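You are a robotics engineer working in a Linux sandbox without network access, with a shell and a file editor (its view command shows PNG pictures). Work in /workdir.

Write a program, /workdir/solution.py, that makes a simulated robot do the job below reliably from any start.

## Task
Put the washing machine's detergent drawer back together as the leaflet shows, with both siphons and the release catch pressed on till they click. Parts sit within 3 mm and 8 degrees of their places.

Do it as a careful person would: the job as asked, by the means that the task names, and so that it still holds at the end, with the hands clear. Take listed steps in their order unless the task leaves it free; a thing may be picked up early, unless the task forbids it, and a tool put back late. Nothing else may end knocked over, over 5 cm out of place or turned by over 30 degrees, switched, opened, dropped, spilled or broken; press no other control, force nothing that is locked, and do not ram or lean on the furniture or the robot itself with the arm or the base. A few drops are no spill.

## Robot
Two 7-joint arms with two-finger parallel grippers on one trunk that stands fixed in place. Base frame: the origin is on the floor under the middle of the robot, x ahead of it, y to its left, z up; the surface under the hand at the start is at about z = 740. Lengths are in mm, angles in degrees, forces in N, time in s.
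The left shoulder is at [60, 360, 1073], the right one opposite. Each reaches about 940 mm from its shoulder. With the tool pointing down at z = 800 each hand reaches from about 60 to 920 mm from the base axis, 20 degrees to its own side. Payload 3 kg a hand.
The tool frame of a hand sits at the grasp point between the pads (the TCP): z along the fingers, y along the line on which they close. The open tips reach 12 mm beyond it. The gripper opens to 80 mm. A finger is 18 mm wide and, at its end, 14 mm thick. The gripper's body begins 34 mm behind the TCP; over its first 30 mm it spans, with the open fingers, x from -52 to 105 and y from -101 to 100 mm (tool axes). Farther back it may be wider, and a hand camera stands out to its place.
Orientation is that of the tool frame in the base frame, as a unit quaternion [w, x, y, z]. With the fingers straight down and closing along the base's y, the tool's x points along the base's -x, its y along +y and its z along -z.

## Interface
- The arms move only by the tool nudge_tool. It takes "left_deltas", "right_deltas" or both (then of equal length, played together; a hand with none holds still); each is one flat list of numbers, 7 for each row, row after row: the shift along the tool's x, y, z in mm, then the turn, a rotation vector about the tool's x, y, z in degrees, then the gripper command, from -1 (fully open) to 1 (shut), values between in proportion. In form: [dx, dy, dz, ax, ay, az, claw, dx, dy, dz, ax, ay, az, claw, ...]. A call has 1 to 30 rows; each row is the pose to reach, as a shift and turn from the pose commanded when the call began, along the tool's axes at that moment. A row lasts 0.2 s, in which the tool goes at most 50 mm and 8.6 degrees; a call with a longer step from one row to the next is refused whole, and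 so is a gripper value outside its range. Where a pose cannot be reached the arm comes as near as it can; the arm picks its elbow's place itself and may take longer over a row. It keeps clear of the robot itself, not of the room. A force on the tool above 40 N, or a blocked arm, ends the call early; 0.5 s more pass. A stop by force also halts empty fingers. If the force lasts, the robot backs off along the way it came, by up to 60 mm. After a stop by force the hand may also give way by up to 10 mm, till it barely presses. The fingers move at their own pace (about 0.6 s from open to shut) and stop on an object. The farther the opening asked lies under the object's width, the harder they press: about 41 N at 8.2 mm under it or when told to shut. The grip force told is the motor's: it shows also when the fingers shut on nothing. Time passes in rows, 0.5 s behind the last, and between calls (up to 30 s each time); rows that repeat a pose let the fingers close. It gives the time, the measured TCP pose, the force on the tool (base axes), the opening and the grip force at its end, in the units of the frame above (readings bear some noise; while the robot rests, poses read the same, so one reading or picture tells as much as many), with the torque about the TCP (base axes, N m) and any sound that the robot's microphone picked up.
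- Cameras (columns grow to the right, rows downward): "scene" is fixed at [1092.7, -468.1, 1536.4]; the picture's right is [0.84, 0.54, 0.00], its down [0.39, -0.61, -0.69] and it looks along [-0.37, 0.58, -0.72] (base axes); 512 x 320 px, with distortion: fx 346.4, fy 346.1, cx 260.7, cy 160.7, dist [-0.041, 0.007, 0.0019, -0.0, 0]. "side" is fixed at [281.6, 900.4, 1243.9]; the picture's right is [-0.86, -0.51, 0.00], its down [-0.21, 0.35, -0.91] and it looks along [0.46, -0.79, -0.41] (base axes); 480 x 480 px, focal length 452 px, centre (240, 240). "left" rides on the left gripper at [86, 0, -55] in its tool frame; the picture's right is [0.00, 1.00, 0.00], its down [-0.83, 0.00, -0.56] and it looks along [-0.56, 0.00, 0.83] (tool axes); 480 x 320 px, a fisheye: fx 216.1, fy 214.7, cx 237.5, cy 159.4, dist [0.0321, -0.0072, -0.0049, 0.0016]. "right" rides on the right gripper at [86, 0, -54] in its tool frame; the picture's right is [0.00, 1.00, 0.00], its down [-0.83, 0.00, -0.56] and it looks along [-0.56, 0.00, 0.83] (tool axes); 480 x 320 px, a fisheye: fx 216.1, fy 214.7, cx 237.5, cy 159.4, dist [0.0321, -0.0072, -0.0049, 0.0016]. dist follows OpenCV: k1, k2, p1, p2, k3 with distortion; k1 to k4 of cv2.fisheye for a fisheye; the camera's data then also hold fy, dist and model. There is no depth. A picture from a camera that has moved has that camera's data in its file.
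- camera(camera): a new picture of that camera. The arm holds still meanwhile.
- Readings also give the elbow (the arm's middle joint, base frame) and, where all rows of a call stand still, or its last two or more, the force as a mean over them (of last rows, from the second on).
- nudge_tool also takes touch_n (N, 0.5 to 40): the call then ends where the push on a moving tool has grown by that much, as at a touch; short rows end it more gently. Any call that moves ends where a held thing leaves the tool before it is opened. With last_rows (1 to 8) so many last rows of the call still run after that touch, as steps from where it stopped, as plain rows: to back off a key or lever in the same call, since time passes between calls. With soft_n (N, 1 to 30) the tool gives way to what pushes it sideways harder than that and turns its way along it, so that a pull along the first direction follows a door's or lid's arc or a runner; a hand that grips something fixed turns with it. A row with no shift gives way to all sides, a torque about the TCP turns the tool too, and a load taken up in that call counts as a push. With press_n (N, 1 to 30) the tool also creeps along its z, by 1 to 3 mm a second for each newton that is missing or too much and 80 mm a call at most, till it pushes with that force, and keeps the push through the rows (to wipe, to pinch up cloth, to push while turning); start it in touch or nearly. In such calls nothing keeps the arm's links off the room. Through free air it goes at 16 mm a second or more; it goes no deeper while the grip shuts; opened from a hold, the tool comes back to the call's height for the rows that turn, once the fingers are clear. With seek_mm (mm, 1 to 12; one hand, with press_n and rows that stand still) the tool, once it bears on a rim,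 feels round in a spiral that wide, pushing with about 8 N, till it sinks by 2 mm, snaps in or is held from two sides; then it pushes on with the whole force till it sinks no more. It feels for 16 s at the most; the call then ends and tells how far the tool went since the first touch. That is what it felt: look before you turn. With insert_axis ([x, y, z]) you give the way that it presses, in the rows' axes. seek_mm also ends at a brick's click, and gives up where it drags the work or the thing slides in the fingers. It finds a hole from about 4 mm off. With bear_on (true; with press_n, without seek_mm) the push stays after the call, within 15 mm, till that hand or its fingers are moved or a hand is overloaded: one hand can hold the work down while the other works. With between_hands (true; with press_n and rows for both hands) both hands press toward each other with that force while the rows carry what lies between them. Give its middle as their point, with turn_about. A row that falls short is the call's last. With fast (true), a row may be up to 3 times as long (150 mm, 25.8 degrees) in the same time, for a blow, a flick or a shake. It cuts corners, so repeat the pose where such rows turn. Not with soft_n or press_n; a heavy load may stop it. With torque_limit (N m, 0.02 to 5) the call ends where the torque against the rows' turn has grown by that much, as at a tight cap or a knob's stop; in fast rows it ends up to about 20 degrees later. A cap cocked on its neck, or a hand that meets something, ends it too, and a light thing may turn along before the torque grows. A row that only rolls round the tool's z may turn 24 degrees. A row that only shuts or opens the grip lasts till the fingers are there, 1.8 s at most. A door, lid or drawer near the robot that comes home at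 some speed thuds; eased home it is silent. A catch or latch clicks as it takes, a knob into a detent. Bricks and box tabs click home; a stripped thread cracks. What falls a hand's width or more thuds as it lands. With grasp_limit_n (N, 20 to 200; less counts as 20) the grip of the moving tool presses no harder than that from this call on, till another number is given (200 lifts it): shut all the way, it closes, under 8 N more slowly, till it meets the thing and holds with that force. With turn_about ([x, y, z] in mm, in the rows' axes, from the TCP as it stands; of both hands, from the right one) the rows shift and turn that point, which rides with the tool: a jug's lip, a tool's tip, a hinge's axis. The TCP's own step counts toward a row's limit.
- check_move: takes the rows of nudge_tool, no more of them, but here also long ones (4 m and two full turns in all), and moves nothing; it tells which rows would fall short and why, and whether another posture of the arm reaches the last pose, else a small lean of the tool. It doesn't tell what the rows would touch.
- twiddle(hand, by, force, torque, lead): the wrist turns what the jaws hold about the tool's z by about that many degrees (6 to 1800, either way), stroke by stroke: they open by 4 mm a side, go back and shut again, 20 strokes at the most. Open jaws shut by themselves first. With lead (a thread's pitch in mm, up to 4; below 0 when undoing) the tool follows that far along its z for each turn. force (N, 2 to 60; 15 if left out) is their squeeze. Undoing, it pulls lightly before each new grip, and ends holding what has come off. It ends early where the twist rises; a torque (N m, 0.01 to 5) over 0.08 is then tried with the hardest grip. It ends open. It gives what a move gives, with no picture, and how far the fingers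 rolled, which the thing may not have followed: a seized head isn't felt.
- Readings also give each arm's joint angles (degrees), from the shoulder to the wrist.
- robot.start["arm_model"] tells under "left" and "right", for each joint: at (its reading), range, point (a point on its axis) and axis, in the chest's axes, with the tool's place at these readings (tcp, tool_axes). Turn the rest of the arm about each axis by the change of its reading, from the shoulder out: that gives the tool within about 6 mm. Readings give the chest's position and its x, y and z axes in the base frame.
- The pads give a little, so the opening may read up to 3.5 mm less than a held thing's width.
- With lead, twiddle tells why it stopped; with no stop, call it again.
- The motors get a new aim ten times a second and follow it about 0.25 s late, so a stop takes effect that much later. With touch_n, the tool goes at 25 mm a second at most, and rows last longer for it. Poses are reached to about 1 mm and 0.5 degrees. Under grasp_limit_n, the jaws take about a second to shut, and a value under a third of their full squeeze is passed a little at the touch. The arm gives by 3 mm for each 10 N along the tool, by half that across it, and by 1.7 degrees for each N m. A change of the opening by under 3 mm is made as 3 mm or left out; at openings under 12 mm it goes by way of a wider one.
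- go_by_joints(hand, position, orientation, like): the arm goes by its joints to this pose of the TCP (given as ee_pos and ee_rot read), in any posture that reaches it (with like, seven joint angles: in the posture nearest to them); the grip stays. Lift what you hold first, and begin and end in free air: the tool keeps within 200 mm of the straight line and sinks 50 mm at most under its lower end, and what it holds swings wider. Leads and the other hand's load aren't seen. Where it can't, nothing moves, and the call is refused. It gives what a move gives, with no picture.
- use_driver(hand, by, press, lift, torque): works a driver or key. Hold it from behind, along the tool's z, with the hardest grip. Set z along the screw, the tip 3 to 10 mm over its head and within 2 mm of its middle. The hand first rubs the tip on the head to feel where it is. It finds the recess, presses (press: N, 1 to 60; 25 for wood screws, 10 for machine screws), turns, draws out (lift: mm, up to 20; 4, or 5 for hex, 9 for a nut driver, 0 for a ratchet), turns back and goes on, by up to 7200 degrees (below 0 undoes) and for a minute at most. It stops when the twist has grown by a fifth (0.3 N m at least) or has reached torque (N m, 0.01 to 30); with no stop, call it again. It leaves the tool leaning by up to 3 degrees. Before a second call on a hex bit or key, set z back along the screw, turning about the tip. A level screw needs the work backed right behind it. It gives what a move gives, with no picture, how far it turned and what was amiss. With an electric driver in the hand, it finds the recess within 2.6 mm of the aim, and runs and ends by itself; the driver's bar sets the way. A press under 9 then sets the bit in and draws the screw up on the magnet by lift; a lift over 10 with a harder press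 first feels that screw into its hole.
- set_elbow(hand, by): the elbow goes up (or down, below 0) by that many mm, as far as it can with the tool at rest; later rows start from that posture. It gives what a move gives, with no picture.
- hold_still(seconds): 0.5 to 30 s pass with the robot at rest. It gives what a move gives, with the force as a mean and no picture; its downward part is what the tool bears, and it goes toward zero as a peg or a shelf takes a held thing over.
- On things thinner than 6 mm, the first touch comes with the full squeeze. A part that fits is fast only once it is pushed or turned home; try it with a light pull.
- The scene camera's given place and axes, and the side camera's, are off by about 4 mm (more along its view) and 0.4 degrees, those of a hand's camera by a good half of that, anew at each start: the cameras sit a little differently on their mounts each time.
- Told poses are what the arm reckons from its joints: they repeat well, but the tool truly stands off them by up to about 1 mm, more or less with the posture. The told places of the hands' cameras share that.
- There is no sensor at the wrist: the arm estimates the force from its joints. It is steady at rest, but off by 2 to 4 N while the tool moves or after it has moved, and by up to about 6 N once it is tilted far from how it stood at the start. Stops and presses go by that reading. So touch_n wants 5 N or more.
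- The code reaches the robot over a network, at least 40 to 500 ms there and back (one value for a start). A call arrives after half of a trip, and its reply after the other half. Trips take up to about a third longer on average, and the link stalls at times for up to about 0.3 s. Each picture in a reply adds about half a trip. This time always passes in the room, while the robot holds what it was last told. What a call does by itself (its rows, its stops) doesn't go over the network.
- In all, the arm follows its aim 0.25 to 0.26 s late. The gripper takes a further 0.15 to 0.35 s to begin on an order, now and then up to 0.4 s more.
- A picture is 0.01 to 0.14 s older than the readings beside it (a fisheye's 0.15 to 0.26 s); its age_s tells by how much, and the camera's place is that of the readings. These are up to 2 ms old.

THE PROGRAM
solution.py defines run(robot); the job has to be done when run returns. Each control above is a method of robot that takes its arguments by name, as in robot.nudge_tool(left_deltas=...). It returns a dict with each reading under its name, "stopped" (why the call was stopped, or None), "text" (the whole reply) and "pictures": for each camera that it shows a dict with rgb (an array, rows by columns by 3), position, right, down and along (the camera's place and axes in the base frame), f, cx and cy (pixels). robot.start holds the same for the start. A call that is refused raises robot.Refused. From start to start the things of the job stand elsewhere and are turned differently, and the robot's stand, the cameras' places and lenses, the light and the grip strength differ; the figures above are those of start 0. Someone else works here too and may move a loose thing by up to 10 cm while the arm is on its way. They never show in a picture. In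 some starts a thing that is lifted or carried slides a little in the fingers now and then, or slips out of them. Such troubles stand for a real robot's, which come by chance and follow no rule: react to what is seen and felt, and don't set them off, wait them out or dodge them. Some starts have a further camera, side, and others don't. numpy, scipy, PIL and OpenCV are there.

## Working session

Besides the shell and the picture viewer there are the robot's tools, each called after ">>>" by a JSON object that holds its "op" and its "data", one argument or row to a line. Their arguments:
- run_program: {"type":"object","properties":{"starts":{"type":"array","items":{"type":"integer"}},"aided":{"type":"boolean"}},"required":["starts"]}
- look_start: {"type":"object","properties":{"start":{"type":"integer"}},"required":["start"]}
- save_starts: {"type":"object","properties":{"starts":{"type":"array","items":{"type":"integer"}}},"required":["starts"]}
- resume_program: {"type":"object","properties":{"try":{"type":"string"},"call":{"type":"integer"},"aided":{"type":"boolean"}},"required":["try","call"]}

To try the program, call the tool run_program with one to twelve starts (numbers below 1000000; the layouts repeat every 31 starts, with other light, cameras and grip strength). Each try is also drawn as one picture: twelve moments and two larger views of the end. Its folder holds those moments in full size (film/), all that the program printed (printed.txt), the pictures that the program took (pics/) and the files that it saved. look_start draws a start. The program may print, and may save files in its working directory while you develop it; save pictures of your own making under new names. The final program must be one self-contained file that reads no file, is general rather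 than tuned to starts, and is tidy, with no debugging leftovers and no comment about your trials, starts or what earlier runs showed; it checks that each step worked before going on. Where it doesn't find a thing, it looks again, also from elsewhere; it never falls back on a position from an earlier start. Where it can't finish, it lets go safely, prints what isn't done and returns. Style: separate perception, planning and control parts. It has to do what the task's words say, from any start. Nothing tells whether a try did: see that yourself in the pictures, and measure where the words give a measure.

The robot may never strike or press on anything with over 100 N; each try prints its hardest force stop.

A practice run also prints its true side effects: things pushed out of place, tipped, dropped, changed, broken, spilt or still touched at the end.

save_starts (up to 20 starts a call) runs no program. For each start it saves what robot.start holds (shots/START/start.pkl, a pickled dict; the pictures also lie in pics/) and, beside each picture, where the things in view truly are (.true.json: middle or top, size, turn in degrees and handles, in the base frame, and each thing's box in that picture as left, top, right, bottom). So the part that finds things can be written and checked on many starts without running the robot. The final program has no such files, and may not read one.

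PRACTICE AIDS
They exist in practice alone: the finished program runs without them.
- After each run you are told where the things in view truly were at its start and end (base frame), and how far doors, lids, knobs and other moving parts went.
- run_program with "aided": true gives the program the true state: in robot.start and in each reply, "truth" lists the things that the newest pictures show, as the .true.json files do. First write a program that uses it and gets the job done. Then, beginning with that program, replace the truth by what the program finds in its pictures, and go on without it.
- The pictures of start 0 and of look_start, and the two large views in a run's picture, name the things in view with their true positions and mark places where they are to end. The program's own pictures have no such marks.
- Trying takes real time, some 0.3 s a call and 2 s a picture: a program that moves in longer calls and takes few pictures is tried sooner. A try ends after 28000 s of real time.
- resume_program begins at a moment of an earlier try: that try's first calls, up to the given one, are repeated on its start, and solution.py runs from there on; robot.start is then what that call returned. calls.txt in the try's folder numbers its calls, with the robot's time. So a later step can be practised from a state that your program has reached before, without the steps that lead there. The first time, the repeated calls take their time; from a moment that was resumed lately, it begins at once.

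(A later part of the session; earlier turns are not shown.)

```bash
cd /workdir; ./sb 031; for s in 5 1 7; do echo "=== $s"; grep -E '^(## DROP|!! |-- make_out|-- choose_grasp \((sieve|gate)|-- scrutinise.*-> True|-- choose_way)' runs/031_start$s/log.txt | sed -n '/DROP/,$p' | head -16 | sed -E 's/-> (True|False) \(.*\) (\[|<)/-> \1 \2/; s/  +/ /g' | awk '{ if (length($0)>140) print substr($0,1,30) " ... " substr($0,length($0)-85); else print }'; done
```

```text
031_start1: fingers missed the shell;cover slipped out of the fingers;## DROP sieve;sieve slipped out of the fingers;## DROP gate;gate slipped out of the fingers
031_start19: ## DROP sieve;sieve slipped out of the fingers;## DROP gate;gate slipped out of the fingers
031_start37: ## DROP sieve;sieve slipped out of the fingers;## DROP gate;gate slipped out of the fingers
031_start40: ## DROP sieve;sieve slipped out of the fingers;## DROP gate;gate slipped out of the fingers
031_start5: ## DROP sieve;sieve slipped out of the fingers;2 fingers missed the sieve;3 no hand can take the sieve
031_start7: ## DROP sieve;sieve slipped out of the fingers;## DROP gate;gate slipped out of the fingers
=== 5
## DROP sieve [586.2 22.5 783.9 y-45.0 t11.7]
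!! SETBACK the sieve slipped out of the fingers
-- make_out (sieve (v55 v56 v5 ... 795.82])) -> True [574.7 34.4 746.0 y134.6 t84.7] err [-0.35 0.21 -0.37] tilt 85 73.5s
-- choose_grasp (sieve) -> (Hold(right sieve w58) [574.7 34.4 746.0 y-45.4 t84.7] [0.0 0.0 0.0 y0.0 t0.0]) 3.7s
!! SETBACK the fingers missed the sieve
-- scrutinise (sieve (v80 v81 v82)) -> True [584.8 41.7 758.1 y49.7 t100.4] err [-16.39 30.15 3.95] tilt 85 12.1s
-- choose_grasp (sieve) -> (Hold(left sieve w57) [584.8 41.7 758.1 y-130.3 t100.4] [-4.0 0.0 0.0 y0.0 t12.0]) 5.5s
!! SETBACK the fingers missed the sieve
-- make_out (sieve (v117 v118  ... 62.06])) -> True [560.6 53.8 746.0 y132.9 t84.7] err [-0.06 -0.02 -0.37] tilt 85 70.5s
-- choose_grasp (sieve) -> None 3.8s
!! SETBACK no hand can take the sieve
-- make_out (sieve (v166 v167  ...  795.75])) -> True [560.9 54.0 746.0 y132.6 t84.7] err [ 0.05 0.1 -0.37] tilt 85 67.4s
-- choose_grasp (sieve) -> None 3.5s
!! SETBACK no hand can take the sieve
-- make_out (sieve (v216 v217  ... 95.6 ])) -> True [560.6 53.8 746.0 y132.9 t84.7] err [-0.07 -0.04 -0.37] tilt 85 71.4s
-- choose_grasp (sieve) -> None 4.5s
=== 1
## DROP sieve [552.2 -125.8 784.0 y100.8 t11.9]
!! SETBACK the sieve slipped out of the fingers
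-- make_out (sieve (v66 v67 v6 ... 5.82])) -> True [549.0 -111.4 746.0 y102.9 t84.7] err [ 1.31 0.97 -0.37] tilt 85 67.5s
-- choose_grasp (sieve) -> (Hold(right sieve w58) [549.0 -111.4 746.0 y-77.1 t84.7] [0.0 0.0 0.0 y0.0 t0.0]) 4.3s
-- choose_way (Hold(right sieve w58)) -> Way(17.1 [551.6 -360.0 742.0 y0.0 t84.7] False None) 1.8s
-- choose_grasp (sieve) -> (Hold(right sieve w32) [551.2 -361.4 741.3 y0.1 t84.7] [0.0 0.0 0.0 y0.0 t0.0]) 2.3s
-- choose_way (Hold(right sieve w32)) -> Way(4.3 [565.1 -194.4 743.4 y101.0 t0.3] True None) 0.0s
-- choose_grasp (gate) -> (Hold(right gate w12) [816.1 -218.5 746.0 y101.8 t0.1] [0.0 0.0 0.0 y0.0 t0.0]) 1.1s
-- choose_way (Hold(right gate w12)) -> Way(0.9 [452.1 -128.6 744.5 y-78.8 t0.1] True None) 0.0s
## DROP gate [455.0 -144.1 782.3 y-78.8 t11.9]
!! SETBACK the gate slipped out of the fingers
-- scrutinise (gate (v104 v105 v106)) -> True [435.1 -159.8 781.8 y-169.5 t80.7] err [0.46 0.61 0.43] tilt 81 11.1s
-- choose_grasp (gate) -> (Hold(right gate w45) [435.1 -159.8 781.8 y10.5 t80.7] [0.0 0.0 0.0 y0.0 t0.0]) 53.2s
-- choose_way (Hold(right gate w45)) -> Way(21.2 [565.8 -335.4 742.0 y-60.0 t84.7] False None) 2.2s
-- choose_grasp (gate) -> (Hold(right gate w32) [566.2 -335.2 742.5 y-59.9 t84.7] [0.0 0.0 0.0 y0.0 t0.0]) 2.3s
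-- choose_way (Hold(right gate w32)) -> Way(6.5 [452.5 -129.7 742.5 y-78.9 t0.2] True None) 0.0s
=== 7
## DROP sieve [500.3 12.5 783.0 y175.1 t11.6]
!! SETBACK the sieve slipped out of the fingers
-- make_out (sieve (v52 v53 v5 ...  796.48])) -> True [521.9 10.6 746.0 y-6.2 t84.7] err [ 0.69 0.63 -0.37] tilt 85 69.9s
-- choose_grasp (sieve) -> (Hold(left sieve w58) [521.9 10.6 746.0 y173.8 t84.7] [0.0 0.0 0.0 y0.0 t0.0]) 4.3s
-- choose_way (Hold(left sieve w58)) -> Way(21.2 [425.8 -135.4 742.0 y-60.0 t84.7] False None) 2.0s
-- choose_grasp (sieve) -> (Hold(right sieve w32) [426.9 -134.9 742.0 y-60.1 t84.7] [0.0 0.0 0.0 y0.0 t0.0]) 3.7s
-- choose_way (Hold(right sieve w32)) -> Way(10.5 [432.8 18.6 744.2 y-5.1 t0.1] True None) 2.1s
-- choose_grasp (gate) -> (Hold(right gate w12) [780.2 -327.7 746.1 y102.9 t0.0] [0.0 0.0 0.0 y0.0 t0.0]) 1.3s
-- choose_way (Hold(right gate w12)) -> Way(0.1 [525.1 108.9 744.8 y174.9 t0.1] True None) 0.0s
## DROP gate [509.2 110.7 783.9 y174.9 t11.8]
!! SETBACK the gate slipped out of the fingers
-- scrutinise (gate (v91 v92 v93)) -> True [519.6 110.0 746.0 y174.7 t84.7] err [ 1.36 1.64 -0.37] tilt 85 10.5s
-- choose_grasp (gate) -> (Hold(right gate w58) [519.6 110.0 746.0 y174.7 t84.7] [0.0 0.0 0.0 y0.0 t0.0]) 4.0s
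-- choose_way (Hold(right gate w58)) -> Way(21.2 [744.6 -174.2 742.0 y150.0 t84.7] False None) 2.1s
-- choose_grasp (gate) -> (Hold(left gate w32) [745.6 -174.6 741.7 y150.1 t84.7] [0.0 0.0 0.0 y0.0 t0.0]) 4.6s
-- choose_way (Hold(left gate w32)) -> Way(9.9 [524.4 109.1 743.1 y175.0 t0.2] True None) 2.2s
```

```bash
cd /workdir && cat final.sh && cat mk.sh && ls src && wc -l src/*
```

```text
#!/bin/bash
cd /workdir; python - <<'P'
import glob
parts=[''.join(l for l in open(f) if 'LAST' not in l).strip('\n') for f in sorted(glob.glob('src/[0-9]*.py'))]
open('tmp/final.py','w').write('\n\n\n'.join(parts)+'\n')
P
cd tmp; python -c "exec(open('final.py').read())" && echo built; awk 'length>120{print "long "FNR}' final.py; wc -l final.py
[ "$1" = go ] && cp final.py ../solution.py
#!/bin/bash
cd /workdir; cat src/[0-9]*.py dev/dbg.py dev/hooks.py > solution.py
if [ -n "$1" ]; then echo "DROP='$1'; SEED=${2:-0}" >> solution.py; cat dev/drop.py >> solution.py; fi
cd tmp; python -c "exec(open('../solution.py').read())" && echo built
00_geometry.py
10_things.py
20_perception.py
25_search.py
27_scene.py
30_kinematics.py
40_planner.py
50_rig.py
60_job.py
   254 src/00_geometry.py
   179 src/10_things.py
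   206 src/20_perception.py
   303 src/25_search.py
   275 src/27_scene.py
    91 src/30_kinematics.py
   408 src/40_planner.py
   113 src/50_rig.py
   460 src/60_job.py
  2289 total
```

```bash
cd /workdir && ./final.sh go && sed -n 1,440p solution.py
```

```text
built
2275 final.py
"""Puts a washing machine's detergent drawer together, in the order of its leaflet.

Lengths are in mm, angles in degrees and forces in N; a pose is a 4 x 4 matrix.
The file has five parts: geometry, the things of the job, perception, planning and control.
"""
import itertools
from dataclasses import dataclass

import cv2
import numpy as np
from scipy.ndimage import median_filter
from scipy.spatial.transform import Rotation

cv2.setNumThreads(1)

# ======================================================================================
# Geometry
# ======================================================================================

X, Y, Z = np.eye(3)


def unit(v):
    v = np.asarray(v, float)
    return v / (np.linalg.norm(v, axis=-1, keepdims=True) + 1e-12)


def frame(rotation=np.eye(3), position=(0, 0, 0)):
    pose = np.eye(4)
    pose[:3, :3], pose[:3, 3] = rotation, position
    return pose


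def shift(*offset):
    return frame(position=np.ravel(offset))


def turn(axis, angle=1.0):
    return frame(cv2.Rodrigues(np.radians(angle) * np.asarray(axis, float))[0])


def twist(delta):
    """The pose for a shift and a rotation vector."""
    return shift(delta[:3]) @ turn(delta[3:])


def untwist(pose):
    return np.r_[pose[:3, 3], Rotation.from_matrix(pose[:3, :3]).as_rotvec(degrees=True)]


def inverse(pose):
    return frame(pose[:3, :3].T, -pose[:3, :3].T @ pose[:3, 3])


def apply(pose, points):
    return np.asarray(points, float) @ pose[:3, :3].T + pose[:3, 3]


def apart(a, b):
    """The distance and the angle between two poses."""
    delta = untwist(inverse(a) @ b)
    return np.linalg.norm(delta[:3]), np.linalg.norm(delta[3:])


def between(a, b, share):
    return a @ twist(share * untwist(inverse(a) @ b))


def tipping(down):
    """The turn after which that direction points down."""
    return turn(unit(np.cross(down, -Z)) if abs(down[2]) < 0.999 else Y, np.degrees(np.arccos(-down[2])))


def raised(pose, height):
    return shift(0, 0, height) @ pose


def heading(vector):
    return np.degrees(np.arctan2(vector[1], vector[0]))


def wrap(angle):
    return (angle + 180) % 360 - 180


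class Shape:
    """A rigid union of boxes (x0, x1, y0, y1, z0, z1, fillet) and upright cylinders
    (x, y, radius, z0, z1, bore at the bottom, bore at the top, fillet at the top)."""

    def __init__(self, boxes=(), cylinders=(), marks=(), spacing=None):
        self.boxes = np.array([(*b, 0)[:7] for b in boxes], float).reshape(-1, 7)
        self.cylinders = np.array([(*c, 0, 0, 0)[:8] for c in cylinders], float).reshape(-1, 8)
        x, y, r, z0, z1 = self.cylinders.T[:5]
        self.low = np.vstack([self.boxes[:, 0:6:2], np.c_[x - r, y - r, z0]])
        self.high = np.vstack([self.boxes[:, 1:6:2], np.c_[x + r, y + r, z1]])
        self.middle = (self.low.min(0) + self.high.max(0)) / 2
        self.size = self.high.max(0) - self.low.min(0)
        self.radius = np.linalg.norm(self.size) / 2
        self.hulls = [np.array(list(itertools.product(*zip(b[0:6:2], b[1:6:2])))) for b in self.boxes]
        self.hulls += [np.vstack([(x, y, z) + r * circle(16) for z in (z0, z1)])
                       for x, y, r, z0, z1 in self.cylinders[:, :5]]
        self.corners = np.vstack(self.hulls)
        if spacing:
            self._sample_edges(spacing, marks)

    def _sample_edges(self, spacing, marks):
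        """Points on the convex edges: centre of the fillet, tangent, both faces' normals, fillet, owner."""
        rows = []

        def add(points, tangent, first, second, fillet, owner):
            points = np.atleast_2d(points)
            vectors = [np.broadcast_to(v, points.shape) for v in (tangent, first, second)]
            rows.append(np.c_[points, *vectors, np.tile([fillet, owner], (len(points), 1))])

        def spread(start, end):
            count = max(1, round((end - start) / spacing))
            return start + (end - start) * (np.arange(count)[:, None] + 0.5) / count

        axes = np.eye(3)
        for owner, box in enumerate(self.boxes):
            low, high = box[0:6:2] + box[6], box[1:6:2] - box[6]
            for i, s, t in itertools.product(range(3), (-1, 1), (-1, 1)):
                j, k = (i + 1) % 3, (i + 2) % 3
                foot = axes[j] * (high if s > 0 else low)[j] + axes[k] * (high if t > 0 else low)[k]
                add(foot + axes[i] * spread(low[i], high[i]), axes[i], s * axes[j], t * axes[k], box[6], owner)
        for owner, (x, y, r, z0, z1, below, above, fillet) in enumerate(self.cylinders, len(self.boxes)):
            rims = ((r, z0, 1, -Z, 0), (r - fillet, z1 - fillet, 1, Z, fillet),
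                    (below, z0, 0, -Z, 0), (above, z1, 0, Z, 0))
            for radius, z, outer, face, rounding in rims:
                if radius:
                    out = circle(max(12, round(2 * np.pi * radius / spacing)))
                    add((x, y, z) + radius * out, np.cross(Z, out), face, out if outer else face, rounding, owner)
            for sign in (-1, 1):
                add((x, y, 0) + Z * spread(z0, z1 - fillet), sign * Z, 0, 0, r, owner)
        edges = np.vstack(rows)
        first, second = edges[:, 6:9], edges[:, 9:12]
        corner = edges[:, :3] + edges[:, 12:13] * (first + second)
        covered = sum(self._contains(corner + k * (first - second), edges[:, 13]) for k in (-0.3, 0.3))
        rows = [edges[(covered == 0) | ~first.any(1)]]
        for start, end, normal in marks:
            way = np.subtract(end, start)
            add(start + unit(way) * spread(0, np.linalg.norm(way)), unit(way), normal, normal, 0, -1)
        self.edges = np.vstack(rows)

    def _contains(self, points, owners):
        inside = ((points[:, None] > self.low) & (points[:, None] < self.high)).all(2)
        radial = np.linalg.norm(points[:, None, :2] - self.cylinders[:, :2], axis=2)
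        inside[:, len(self.boxes):] &= radial < self.cylinders[:, 2]
        return (inside & (owners[:, None] != np.arange(inside.shape[1]))).any(1)

    def hides(self, points, eye, margin, owners=None):
        """Which points the shape, grown by margin, hides from the eye."""
        way = eye - points + 1e-9
        along = (((self.middle - points) * way).sum(1) / (way ** 2).sum(1)).clip(0, 1)
        near = np.linalg.norm(points + along[:, None] * way - self.middle, axis=1) < self.radius + 2 * abs(margin)
        points, way = points[near], way[near, None]
        a, b = (self.low - margin - points[:, None]) / way, (self.high + margin - points[:, None]) / way
        enter, leave = np.minimum(a, b).max(2), np.maximum(a, b).min(2)
        n = len(self.boxes)
        offset, flat = points[:, None, :2] - self.cylinders[:, :2], way[..., :2]
        speed = (flat ** 2).sum(2)
        nearest = -(offset * flat).sum(2) / speed
        half = nearest ** 2 - ((offset ** 2).sum(2) - (self.cylinders[:, 2] + margin) ** 2) / speed
        half = np.sqrt(np.maximum(half, 0))
        enter[:, n:], leave[:, n:] = np.maximum(enter[:, n:], nearest - half), np.minimum(leave[:, n:], nearest + half)
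        hit = (enter < leave) & (leave > 0) & (leave < 1)
        if owners is not None:
            hit &= owners[near, None] != np.arange(hit.shape[1])
        near[near] = hit.any(1)
        return near

    def outline(self, eye):
        """The edge points seen from the eye, with their tangents, the directions across them
        (outward at a contour), whether they lie on a contour, and their rows in self.edges."""
        core, tangent, first, second = np.split(self.edges[:, :12], 4, axis=1)
        sight = unit(eye - core)
        facing = np.c_[(first * sight).sum(1), (second * sight).sum(1)] > 0
        across = np.cross(tangent, sight)
        seen = (facing.any(1) | ~first.any(1)) & (np.linalg.norm(across, axis=1) > 0.3)
        across = unit(across) * np.where((across * (first + second)).sum(1, keepdims=True) < 0, -1, 1)
        contour = ~facing.all(1)
        points = core + self.edges[:, 12:13] * np.where(contour[:, None], across, unit(first + second))
        index = np.flatnonzero(seen)
        index = index[~self.hides(points[index], eye, -0.2, self.edges[index, 13])]
        return points[index], tangent[index], across[index], contour[index], index

    def blocks(self, poses):
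        """The bounding boxes of the primitives at one or many poses."""
        return Blocks.at(poses, (self.low + self.high) / 2, (self.high - self.low) / 2)


@dataclass
class Blocks:
    """Oriented boxes: centres (..., n, 3), axes (..., n, 3, 3) and half sizes (n, 3)."""
    centres: np.ndarray
    axes: np.ndarray
    halves: np.ndarray

    @staticmethod
    def at(poses, centres, halves):
        rotations = np.repeat(poses[..., None, :3, :3], len(halves), axis=-3)
        return Blocks(np.einsum("...nij,...nj->...ni", rotations, centres) + poses[..., None, :3, 3], rotations, halves)

    @staticmethod
    def join(many):
        return Blocks(np.concatenate([b.centres for b in many], -2), np.concatenate([b.axes for b in many], -3),
                      np.concatenate([b.halves for b in many]))

    def __getitem__(self, placings):
        return Blocks(self.centres[placings], self.axes[placings], self.halves)

    def lowest(self):
        return self.centres[..., 2] - (np.abs(self.axes[..., 2, :]) * self.halves).sum(-1)

    def gaps(self, fixed, most=40.0):
        """For each box of each of many placings, a lower bound of its distance to the fixed boxes."""
        offsets = fixed.centres - self.centres[:, :, None]
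        reach = np.linalg.norm(self.halves, axis=1)[:, None] + np.linalg.norm(fixed.halves, axis=1) + most
        p, i, j = np.nonzero((offsets ** 2).sum(-1) < reach ** 2)
        a, b = self.axes[p, i].transpose(0, 2, 1), fixed.axes[j].transpose(0, 2, 1)
        crossed = np.cross(a[:, :, None], b[:, None]).reshape(-1, 9, 3)
        directions = unit(np.concatenate([a, b, crossed], 1))
        gap = np.abs(directions @ offsets[p, i, j][:, :, None])[..., 0]
        for axes, halves in ((self.axes[p, i], self.halves[i]), (fixed.axes[j], fixed.halves[j])):
            gap -= (np.abs(directions @ axes) * halves[:, None]).sum(2)
        result = np.full(self.centres.shape[:2], float(most))
        np.minimum.at(result, (p, i), gap.max(1))
        return result


def as_blocks(solids):
    return Blocks.join([shape.blocks(pose) for shape, pose, *_ in solids])


def unhidden(points, eye, solids, margin):
    """Which points none of the solids (shape, pose, ...) hides from the eye."""
    seen = np.ones(len(points), bool)
    for shape, pose, *_ in solids:
        back = inverse(pose)
        seen[seen] = ~shape.hides(apply(back, points[seen]), apply(back, eye), margin)
    return seen


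def circle(count):
    angles = np.arange(count) * 2 * np.pi / count
    return np.c_[np.cos(angles), np.sin(angles), np.zeros(count)]


def sphere(count):
    """Directions that are spread evenly."""
    heights, angles = (2 * np.arange(count) + 1) / count - 1, np.arange(count) * np.pi * (3 - np.sqrt(5))
    return np.c_[np.sqrt(1 - heights ** 2)[:, None] * np.c_[np.cos(angles), np.sin(angles)], heights]


# ======================================================================================
# The things of the job
# ======================================================================================

HANDS = ("left", "right")
WIDEST = 80.0
TABLE = 740.0
DOWN = turn(Y, 180)
HALF_TURN = turn(Z, 180)


def opposite(hand):
    return HANDS[1 - HANDS.index(hand)]


def mirrored(x0, x1, y0, y1, *rest):
    """A box and its mirror image across y = 0."""
    return [(x0, x1, y0, y1, *rest), (x0, x1, -y1, -y0, *rest)]


def guide(x, y):
    """The four ribs that guide a plate across the channel with its middle at y."""
    return [(x + dx - 1.9, x + dx + 1.9, y + dy - 2.5, y + dy + 2.5, 3, 38.5)
            for dx in (-4.7, 4.7) for dy in (-20.5, 20.5)]


SHELL = Shape(
    [(-120, 120, -75, 75, 0, 3), (-120, -117, -75, 75, 3, 40), *mirrored(-117, 120, 72, 75, 3, 40),
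     *mirrored(-117, 120, 23, 26, 3, 40), (-30, -27, -23, 23, 3, 40), (60, 63, -23, 23, 3, 40),
     (-46, -43, 26, 72, 3, 40), (117, 120, -72, 72, 3, 10), *guide(0, -49), *guide(85, 49),
     (85, 103, -4, 4, 3, 40), (-126, -120, -30, 30, 0, 40), (-132, -126, -38, 38, 0, 40)],
    [(-73.5, 0, 5, 3, 28), (16.5, 0, 5, 3, 28), (-73.5, 0, 15, 3, 4), (16.5, 0, 15, 3, 4)], spacing=4)
SIPHON = Shape(cylinders=[(0, 0, 9.5, 0, 29, 5.5, 0, 2)], spacing=1.5)
COVER = Shape([(-88.5, 88.5, -26, 26, 7, 9), *mirrored(-86, -2.7, 20, 22, 0, 7), *mirrored(2.7, 86, 20, 22, 0, 7)],
              [(x, 0, 15.5, 9, 20, 0, 11.5) for x in (-45, 45)], spacing=3)
CATCH = Shape([(-19, 19, -13, 13, 14, 22, 2), (-13, 13, -8, 8, 0, 14)], spacing=1.5)
PLATE = Shape([(-2, 2, -22.5, 22.5, 0, 43), (-6, 6, -16, 16, 43, 57, 1.5)], spacing=2)
# Points on the sieve's rims along its y, and on its rims and bars along its z.
SIEVE_LINES = ([*itertools.product([0], range(-18, 19, 9), [0]), (0, -19, 43), (0, 19, 43),
                *itertools.product((-6, 6), (-10, 0, 10), (43, 57))],
               [*itertools.product([0], np.linspace(-22.5, 22.5, 6), range(5, 38, 8)),
                *itertools.product((-6, 6), (-16, 16), [50])])
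BASKET = Shape([(-34.5, 34.5, -22, 22, 0, 2), *mirrored(-34.5, 34.5, 19.5, 22, 2, 34),
                (-34.5, -32, -19.5, 19.5, 2, 34), (32, 34.5, -19.5, 19.5, 2, 34), (-1.5, 1.5, -19.5, 19.5, 2, 41),
                (-6, 6, -16, 16, 41, 55, 1.5)], spacing=2)
PANEL = Shape([(-16, 0, -85, 85, 0, 66, 3), (0, 13, -45, 45, 40, 44), *mirrored(0, 13, 39, 45, 0, 40),
               *mirrored(8, 13, 32, 39, 0, 40)],
              marks=[((-16.2, -y, z), (-16.2, y, z), -X) for y, z in ((33, 8), (33, 29.8), (78, 53), (78, 57))],
              spacing=3)
BLOCK = Shape([(-60, 60, -30, 30, 0, 6), *[(x - 4, x + 4, -30, 30, 6, 20) for x in (-42, -28, 28, 42)]], spacing=3)
SHELL_FLOOR, SLOT_FLOOR = 4.0, 6.0
SLOTS = [shift(x, 0, SLOT_FLOOR) for x in (-35, 35)]
DRAWER = Shape([(-150, 120, -85, 85, 0, 66)])
WALL = Shape([(-500, 1500, -50, 50, 0, 2000)])
DISC = Shape(cylinders=[(0, 0, 15, 0, 0.3)])
LEAFLET_FOOT = Shape([(0, 280, -212, 212, 0, 1)])
LEAFLET_FACE = Shape([(-0.5, 0.5, -210, 210, 0, 297)], spacing=6)
LEAFLET_BOARD = Shape([(-3, 30, -215, 215, 0, 302)])
LEAFLET_LEAN = turn(Y, 30)

# The edges of a fully open finger and of the gripper's body that the hand's own camera shows, in the tool's frame.
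FINGER_EDGES = np.array([((7.8, 49.7, -3.6), (7.8, 49.7, 9.4)), ((7.8, 54.9, -3.6), (7.8, 54.9, 9.4)),
                         ((7.8, 42, 10.1), (7.8, 54, 10.1)), ((7.8, 56.9, -6.15), (7.8, 66, -19.65)),
                         ((7.8, 49.25, -6.65), (7.8, 57.8, -19.65)), ((7.8, 67.2, -22.6), (7.8, 67.2, -30.6)),
                         ((5.8, 48.7, -5.05), (-9.2, 48.7, -5.05)), ((19.8, 1, -36), (19.8, 60, -36))])
OPEN_FINGERS = Shape([(0, 1, 0, 1, -100, -99)], spacing=1.5,
                     marks=[(*ends, unit(X - Z)) for side in (1, -1) for ends in FINGER_EDGES * (1, side, 1)])
FINGER_BOXES = 6
PLAY = 5.5


def gripper(opening, travel=0.0):
    """The hand in its tool frame, fingers first; each finger is thickened by the travel that it may make outward."""
    inner, outer = opening / 2, opening / 2 + travel
    return Shape([*mirrored(-9, 9, inner, outer + 14, -5, 12), *mirrored(-10, 10, inner + 8, outer + 20, -14, -5),
                  *mirrored(-11, 11, inner + 11, outer + 26, -34, -14), (-21, 21, -103, 103, -100, -34),
                  (-52, -21, -17, 17, -84, -43), (73, 97, -15, 15, -80, -48), (97, 106, -15, 15, -83, -58),
                  (21, 73, -5, 5, -97, -65), (-68, 46, -78, 46, -155, -100), (-48, 48, -48, 48, -250, -155)])


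def hand_blocks(tools, widths):
    """The room that the hand takes at each tool pose while it closes on a thing of that width, or lets it go."""
    shape = gripper(2, PLAY - 1)
    centres = (shape.low + shape.high) / 2
    outward = Y * np.sign(centres[:, 1:2]) * (np.arange(len(centres)) < FINGER_BOXES)[:, None]
    return Blocks.at(tools, centres + outward * np.reshape(widths, (-1, 1, 1)) / 2, (shape.high - shape.low) / 2)


@dataclass
class Grasps:
    """Tool poses in a thing's frame, with the width between the pads and a cost for each."""
    tools: np.ndarray
    widths: np.ndarray
    costs: np.ndarray

    @staticmethod
    def around(shape, pinches):
        """All ways to lay the pads on the pinches (point, closing axis, width, cost) with the hand off the shape."""
        rows = []
        for point, axis, width, cost in pinches:
            forward = np.cross(Y, axis) if axis[2] else -Z
            for sign, angle, depth in itertools.product((1, -1), range(0, 360, 10), (3.5, 6, 8.2, 9.6)):
                axes = np.column_stack([np.cross(sign * axis, forward), sign * axis, forward])
                tool = frame(axes, point) @ turn(Y, angle) @ shift(0, 0, -depth)
                rows.append((tool, width, cost + 0.04 * (depth - 3.5) ** 2))
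        tools, widths, costs = map(np.array, zip(*rows))
        free = hand_blocks(tools, widths).gaps(shape.blocks(np.eye(4)), 2).min(1) > 0.6
        return Grasps(tools[free], widths[free], costs[free])


class Thing:
    """Something on the table.

    downs are the directions in its own frame that may point down while it rests, and it looks the same
    after a turn by 360 / fold about its z. A part also has pinches, a seat in the shell's frame,
    and the height over that seat at which it enters its guides. Not every part stands safely on its own.
    Where there is a reversal, it leads to a pose that looks much alike; facing is the evidence against that pose."""

    def __init__(self, name, shape, tint, downs=(-Z,), fold=1, pinches=(), seat=None, entry=0.0,
                 clicks=False, stands=True, reversal=None):
        self.name, self.shape, self.tint, self.fold = name, shape, tint, fold
        self.entry, self.clicks, self.stands, self.reversal = entry, clicks, stands, reversal
        self.seat = seat and shift(seat)
        self.twins = [turn(Z, 360 * k / fold) for k in range(fold)]
        self.rests = [self._resting(unit(down)) for down in downs]
        self.grasps = Grasps.around(shape, pinches) if pinches else None
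        self.pose, self.facing = None, 0.0

    def _resting(self, down):
        """Its pose on a level plane, with its middle over the origin."""
        pose = tipping(down)
        middle = apply(pose, self.shape.middle)
        return shift(-middle[0], -middle[1], -apply(pose, self.shape.corners)[:, 2].min()) @ pose

    @property
    def middle(self):
        return apply(self.pose, self.shape.middle)


def siphon(colour, x):
    pinches = [((0, 0, z), Y, 19, cost) for z, cost in ((5.5, 2), (14.5, 0.2), (19, 0), (23.5, 0.4))]
    pinches.append(((0, 0, 14.5), Z, 29, 3))
    return Thing(f"{colour} siphon", SIPHON, colour, (X, -Z, Z), 8, pinches, (x, 0, 4), 24, clicks=True,
                 reversal=shift(0, 0, 29) @ turn(Y, 180))


def plate(name, tint, seat):
    pinches = [((0, 0, 50), X, 12, 0), ((0, 0, 50), Y, 32, 2), ((-3.8, 0, 55), Y, 32, 2.5), ((0, 0, 28.5), Z, 57, 6)]
    pinches += [((-1.5, 0, z), Y, 45, 4) for z in (21, 36)]
    pinches += [((0, y, z), X, 4, 4) for y in (-17, 0, 17) for z in (6, 30)]
    lying = unit((1, 0, -0.093))
    pinches.append(((-0.6, 0, 28.5), np.cross(lying, Y), 58, 10))
    return Thing(name, PLATE, tint, (-Z, lying), 2, pinches, seat, 36.3, stands=False)


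def catalogue():
    """The shell, the parts in the leaflet's order, the plates' block and the leaflet."""
    walls = [((x, y, 33), Y, 3, 1 + abs(x) / 60) for x in (-95, -58, 40) for y in (-24.5, 24.5)]
    walls += [((x, y, 33), Y, 3, 8) for x in (-22, 30) for y in (-73.5, 73.5)]
    shell = Thing("shell", SHELL, "pale", pinches=[((-28.5, 0, 33), X, 3, 0), ((61.5, 0, 33), X, 3, 1.5), *walls])
    cups = [((45, 0, 16), axis, 31, 0) for axis in circle(8)[:4]]
    cover = Thing("cover", COVER, "sky", (-Z, Z), 2, [*cups, *(((x, 0, 8), Y, 52, 3 + x / 30) for x in (0, 40, 75))],
                  (-28.5, 0, 33.8), 6.2)
    catch = Thing("release catch", CATCH, "warm", (-Z, Z, (0, 1, -0.3), (1, 0, -0.35)), 2,
                  [((0, 0, 19.4), Y, 26, 0), ((0, 0, 20), X, 38, 1), ((0, 0, 16.5), Y, 26, 1), ((0, 0, 16.5), X, 38, 2),
                   ((0, 0, 4), Y, 16, 2), ((0, 0, 4), X, 26, 2), ((0, 0, 11), Z, 22, 3)], (94, 0, 28), 12, clicks=True)
    basket = Thing("basket", BASKET, "warm", (-Z, X, Y, (21, 0, 28.5)), 2,
                   [((0, 0, 47), X, 12, 0), ((0, 0, 50), Y, 32, 1), ((0, 0, 22), Y, 44, 3), ((25, 0, 17), Y, 44, 4),
                    ((0, 0, 17), X, 69, 5), ((0, 0, 27.5), Z, 55, 5), ((33.25, 0, 28), X, 2.5, 4),
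                    ((17, 20.75, 28), Y, 2.5, 4), ((17, -20.75, 28), Y, 2.5, 4)], (-81.5, 49, 3.7), 36.3)
    faces = [((-8, y, 55), X, 18, abs(y) / 20) for y in (-60, -30, 0, 30, 60)]
    ribs = [((10, y, z), Y, 13, 4) for y in (-38.5, 38.5) for z in (14, 28)]
    edges = [((-8, y, 33), Z, 66, 4 + abs(y) / 20) for y in (-60, 0, 60)]
    panel = Thing("front panel", PANEL, "pale", (-Z, -X, X), 1, [*faces, *ribs, *edges], (-133.7, 0, 1), 39)
    parts = [siphon("blue", -73.5), siphon("green", 16.5), cover, catch, plate("sieve", "pale", (85, 49, 3.7)),
             plate("gate", "purple", (0, -49, 3.7)), basket, panel]
    return shell, parts, Thing("block", BLOCK, "wood", fold=2), Thing("leaflet", LEAFLET_FOOT, "pale")


# ======================================================================================
# Perception
# ======================================================================================

class Unknown:
    """A pose that is being estimated: base @ twist(delta) @ tail, where delta has the spread sigma."""
```

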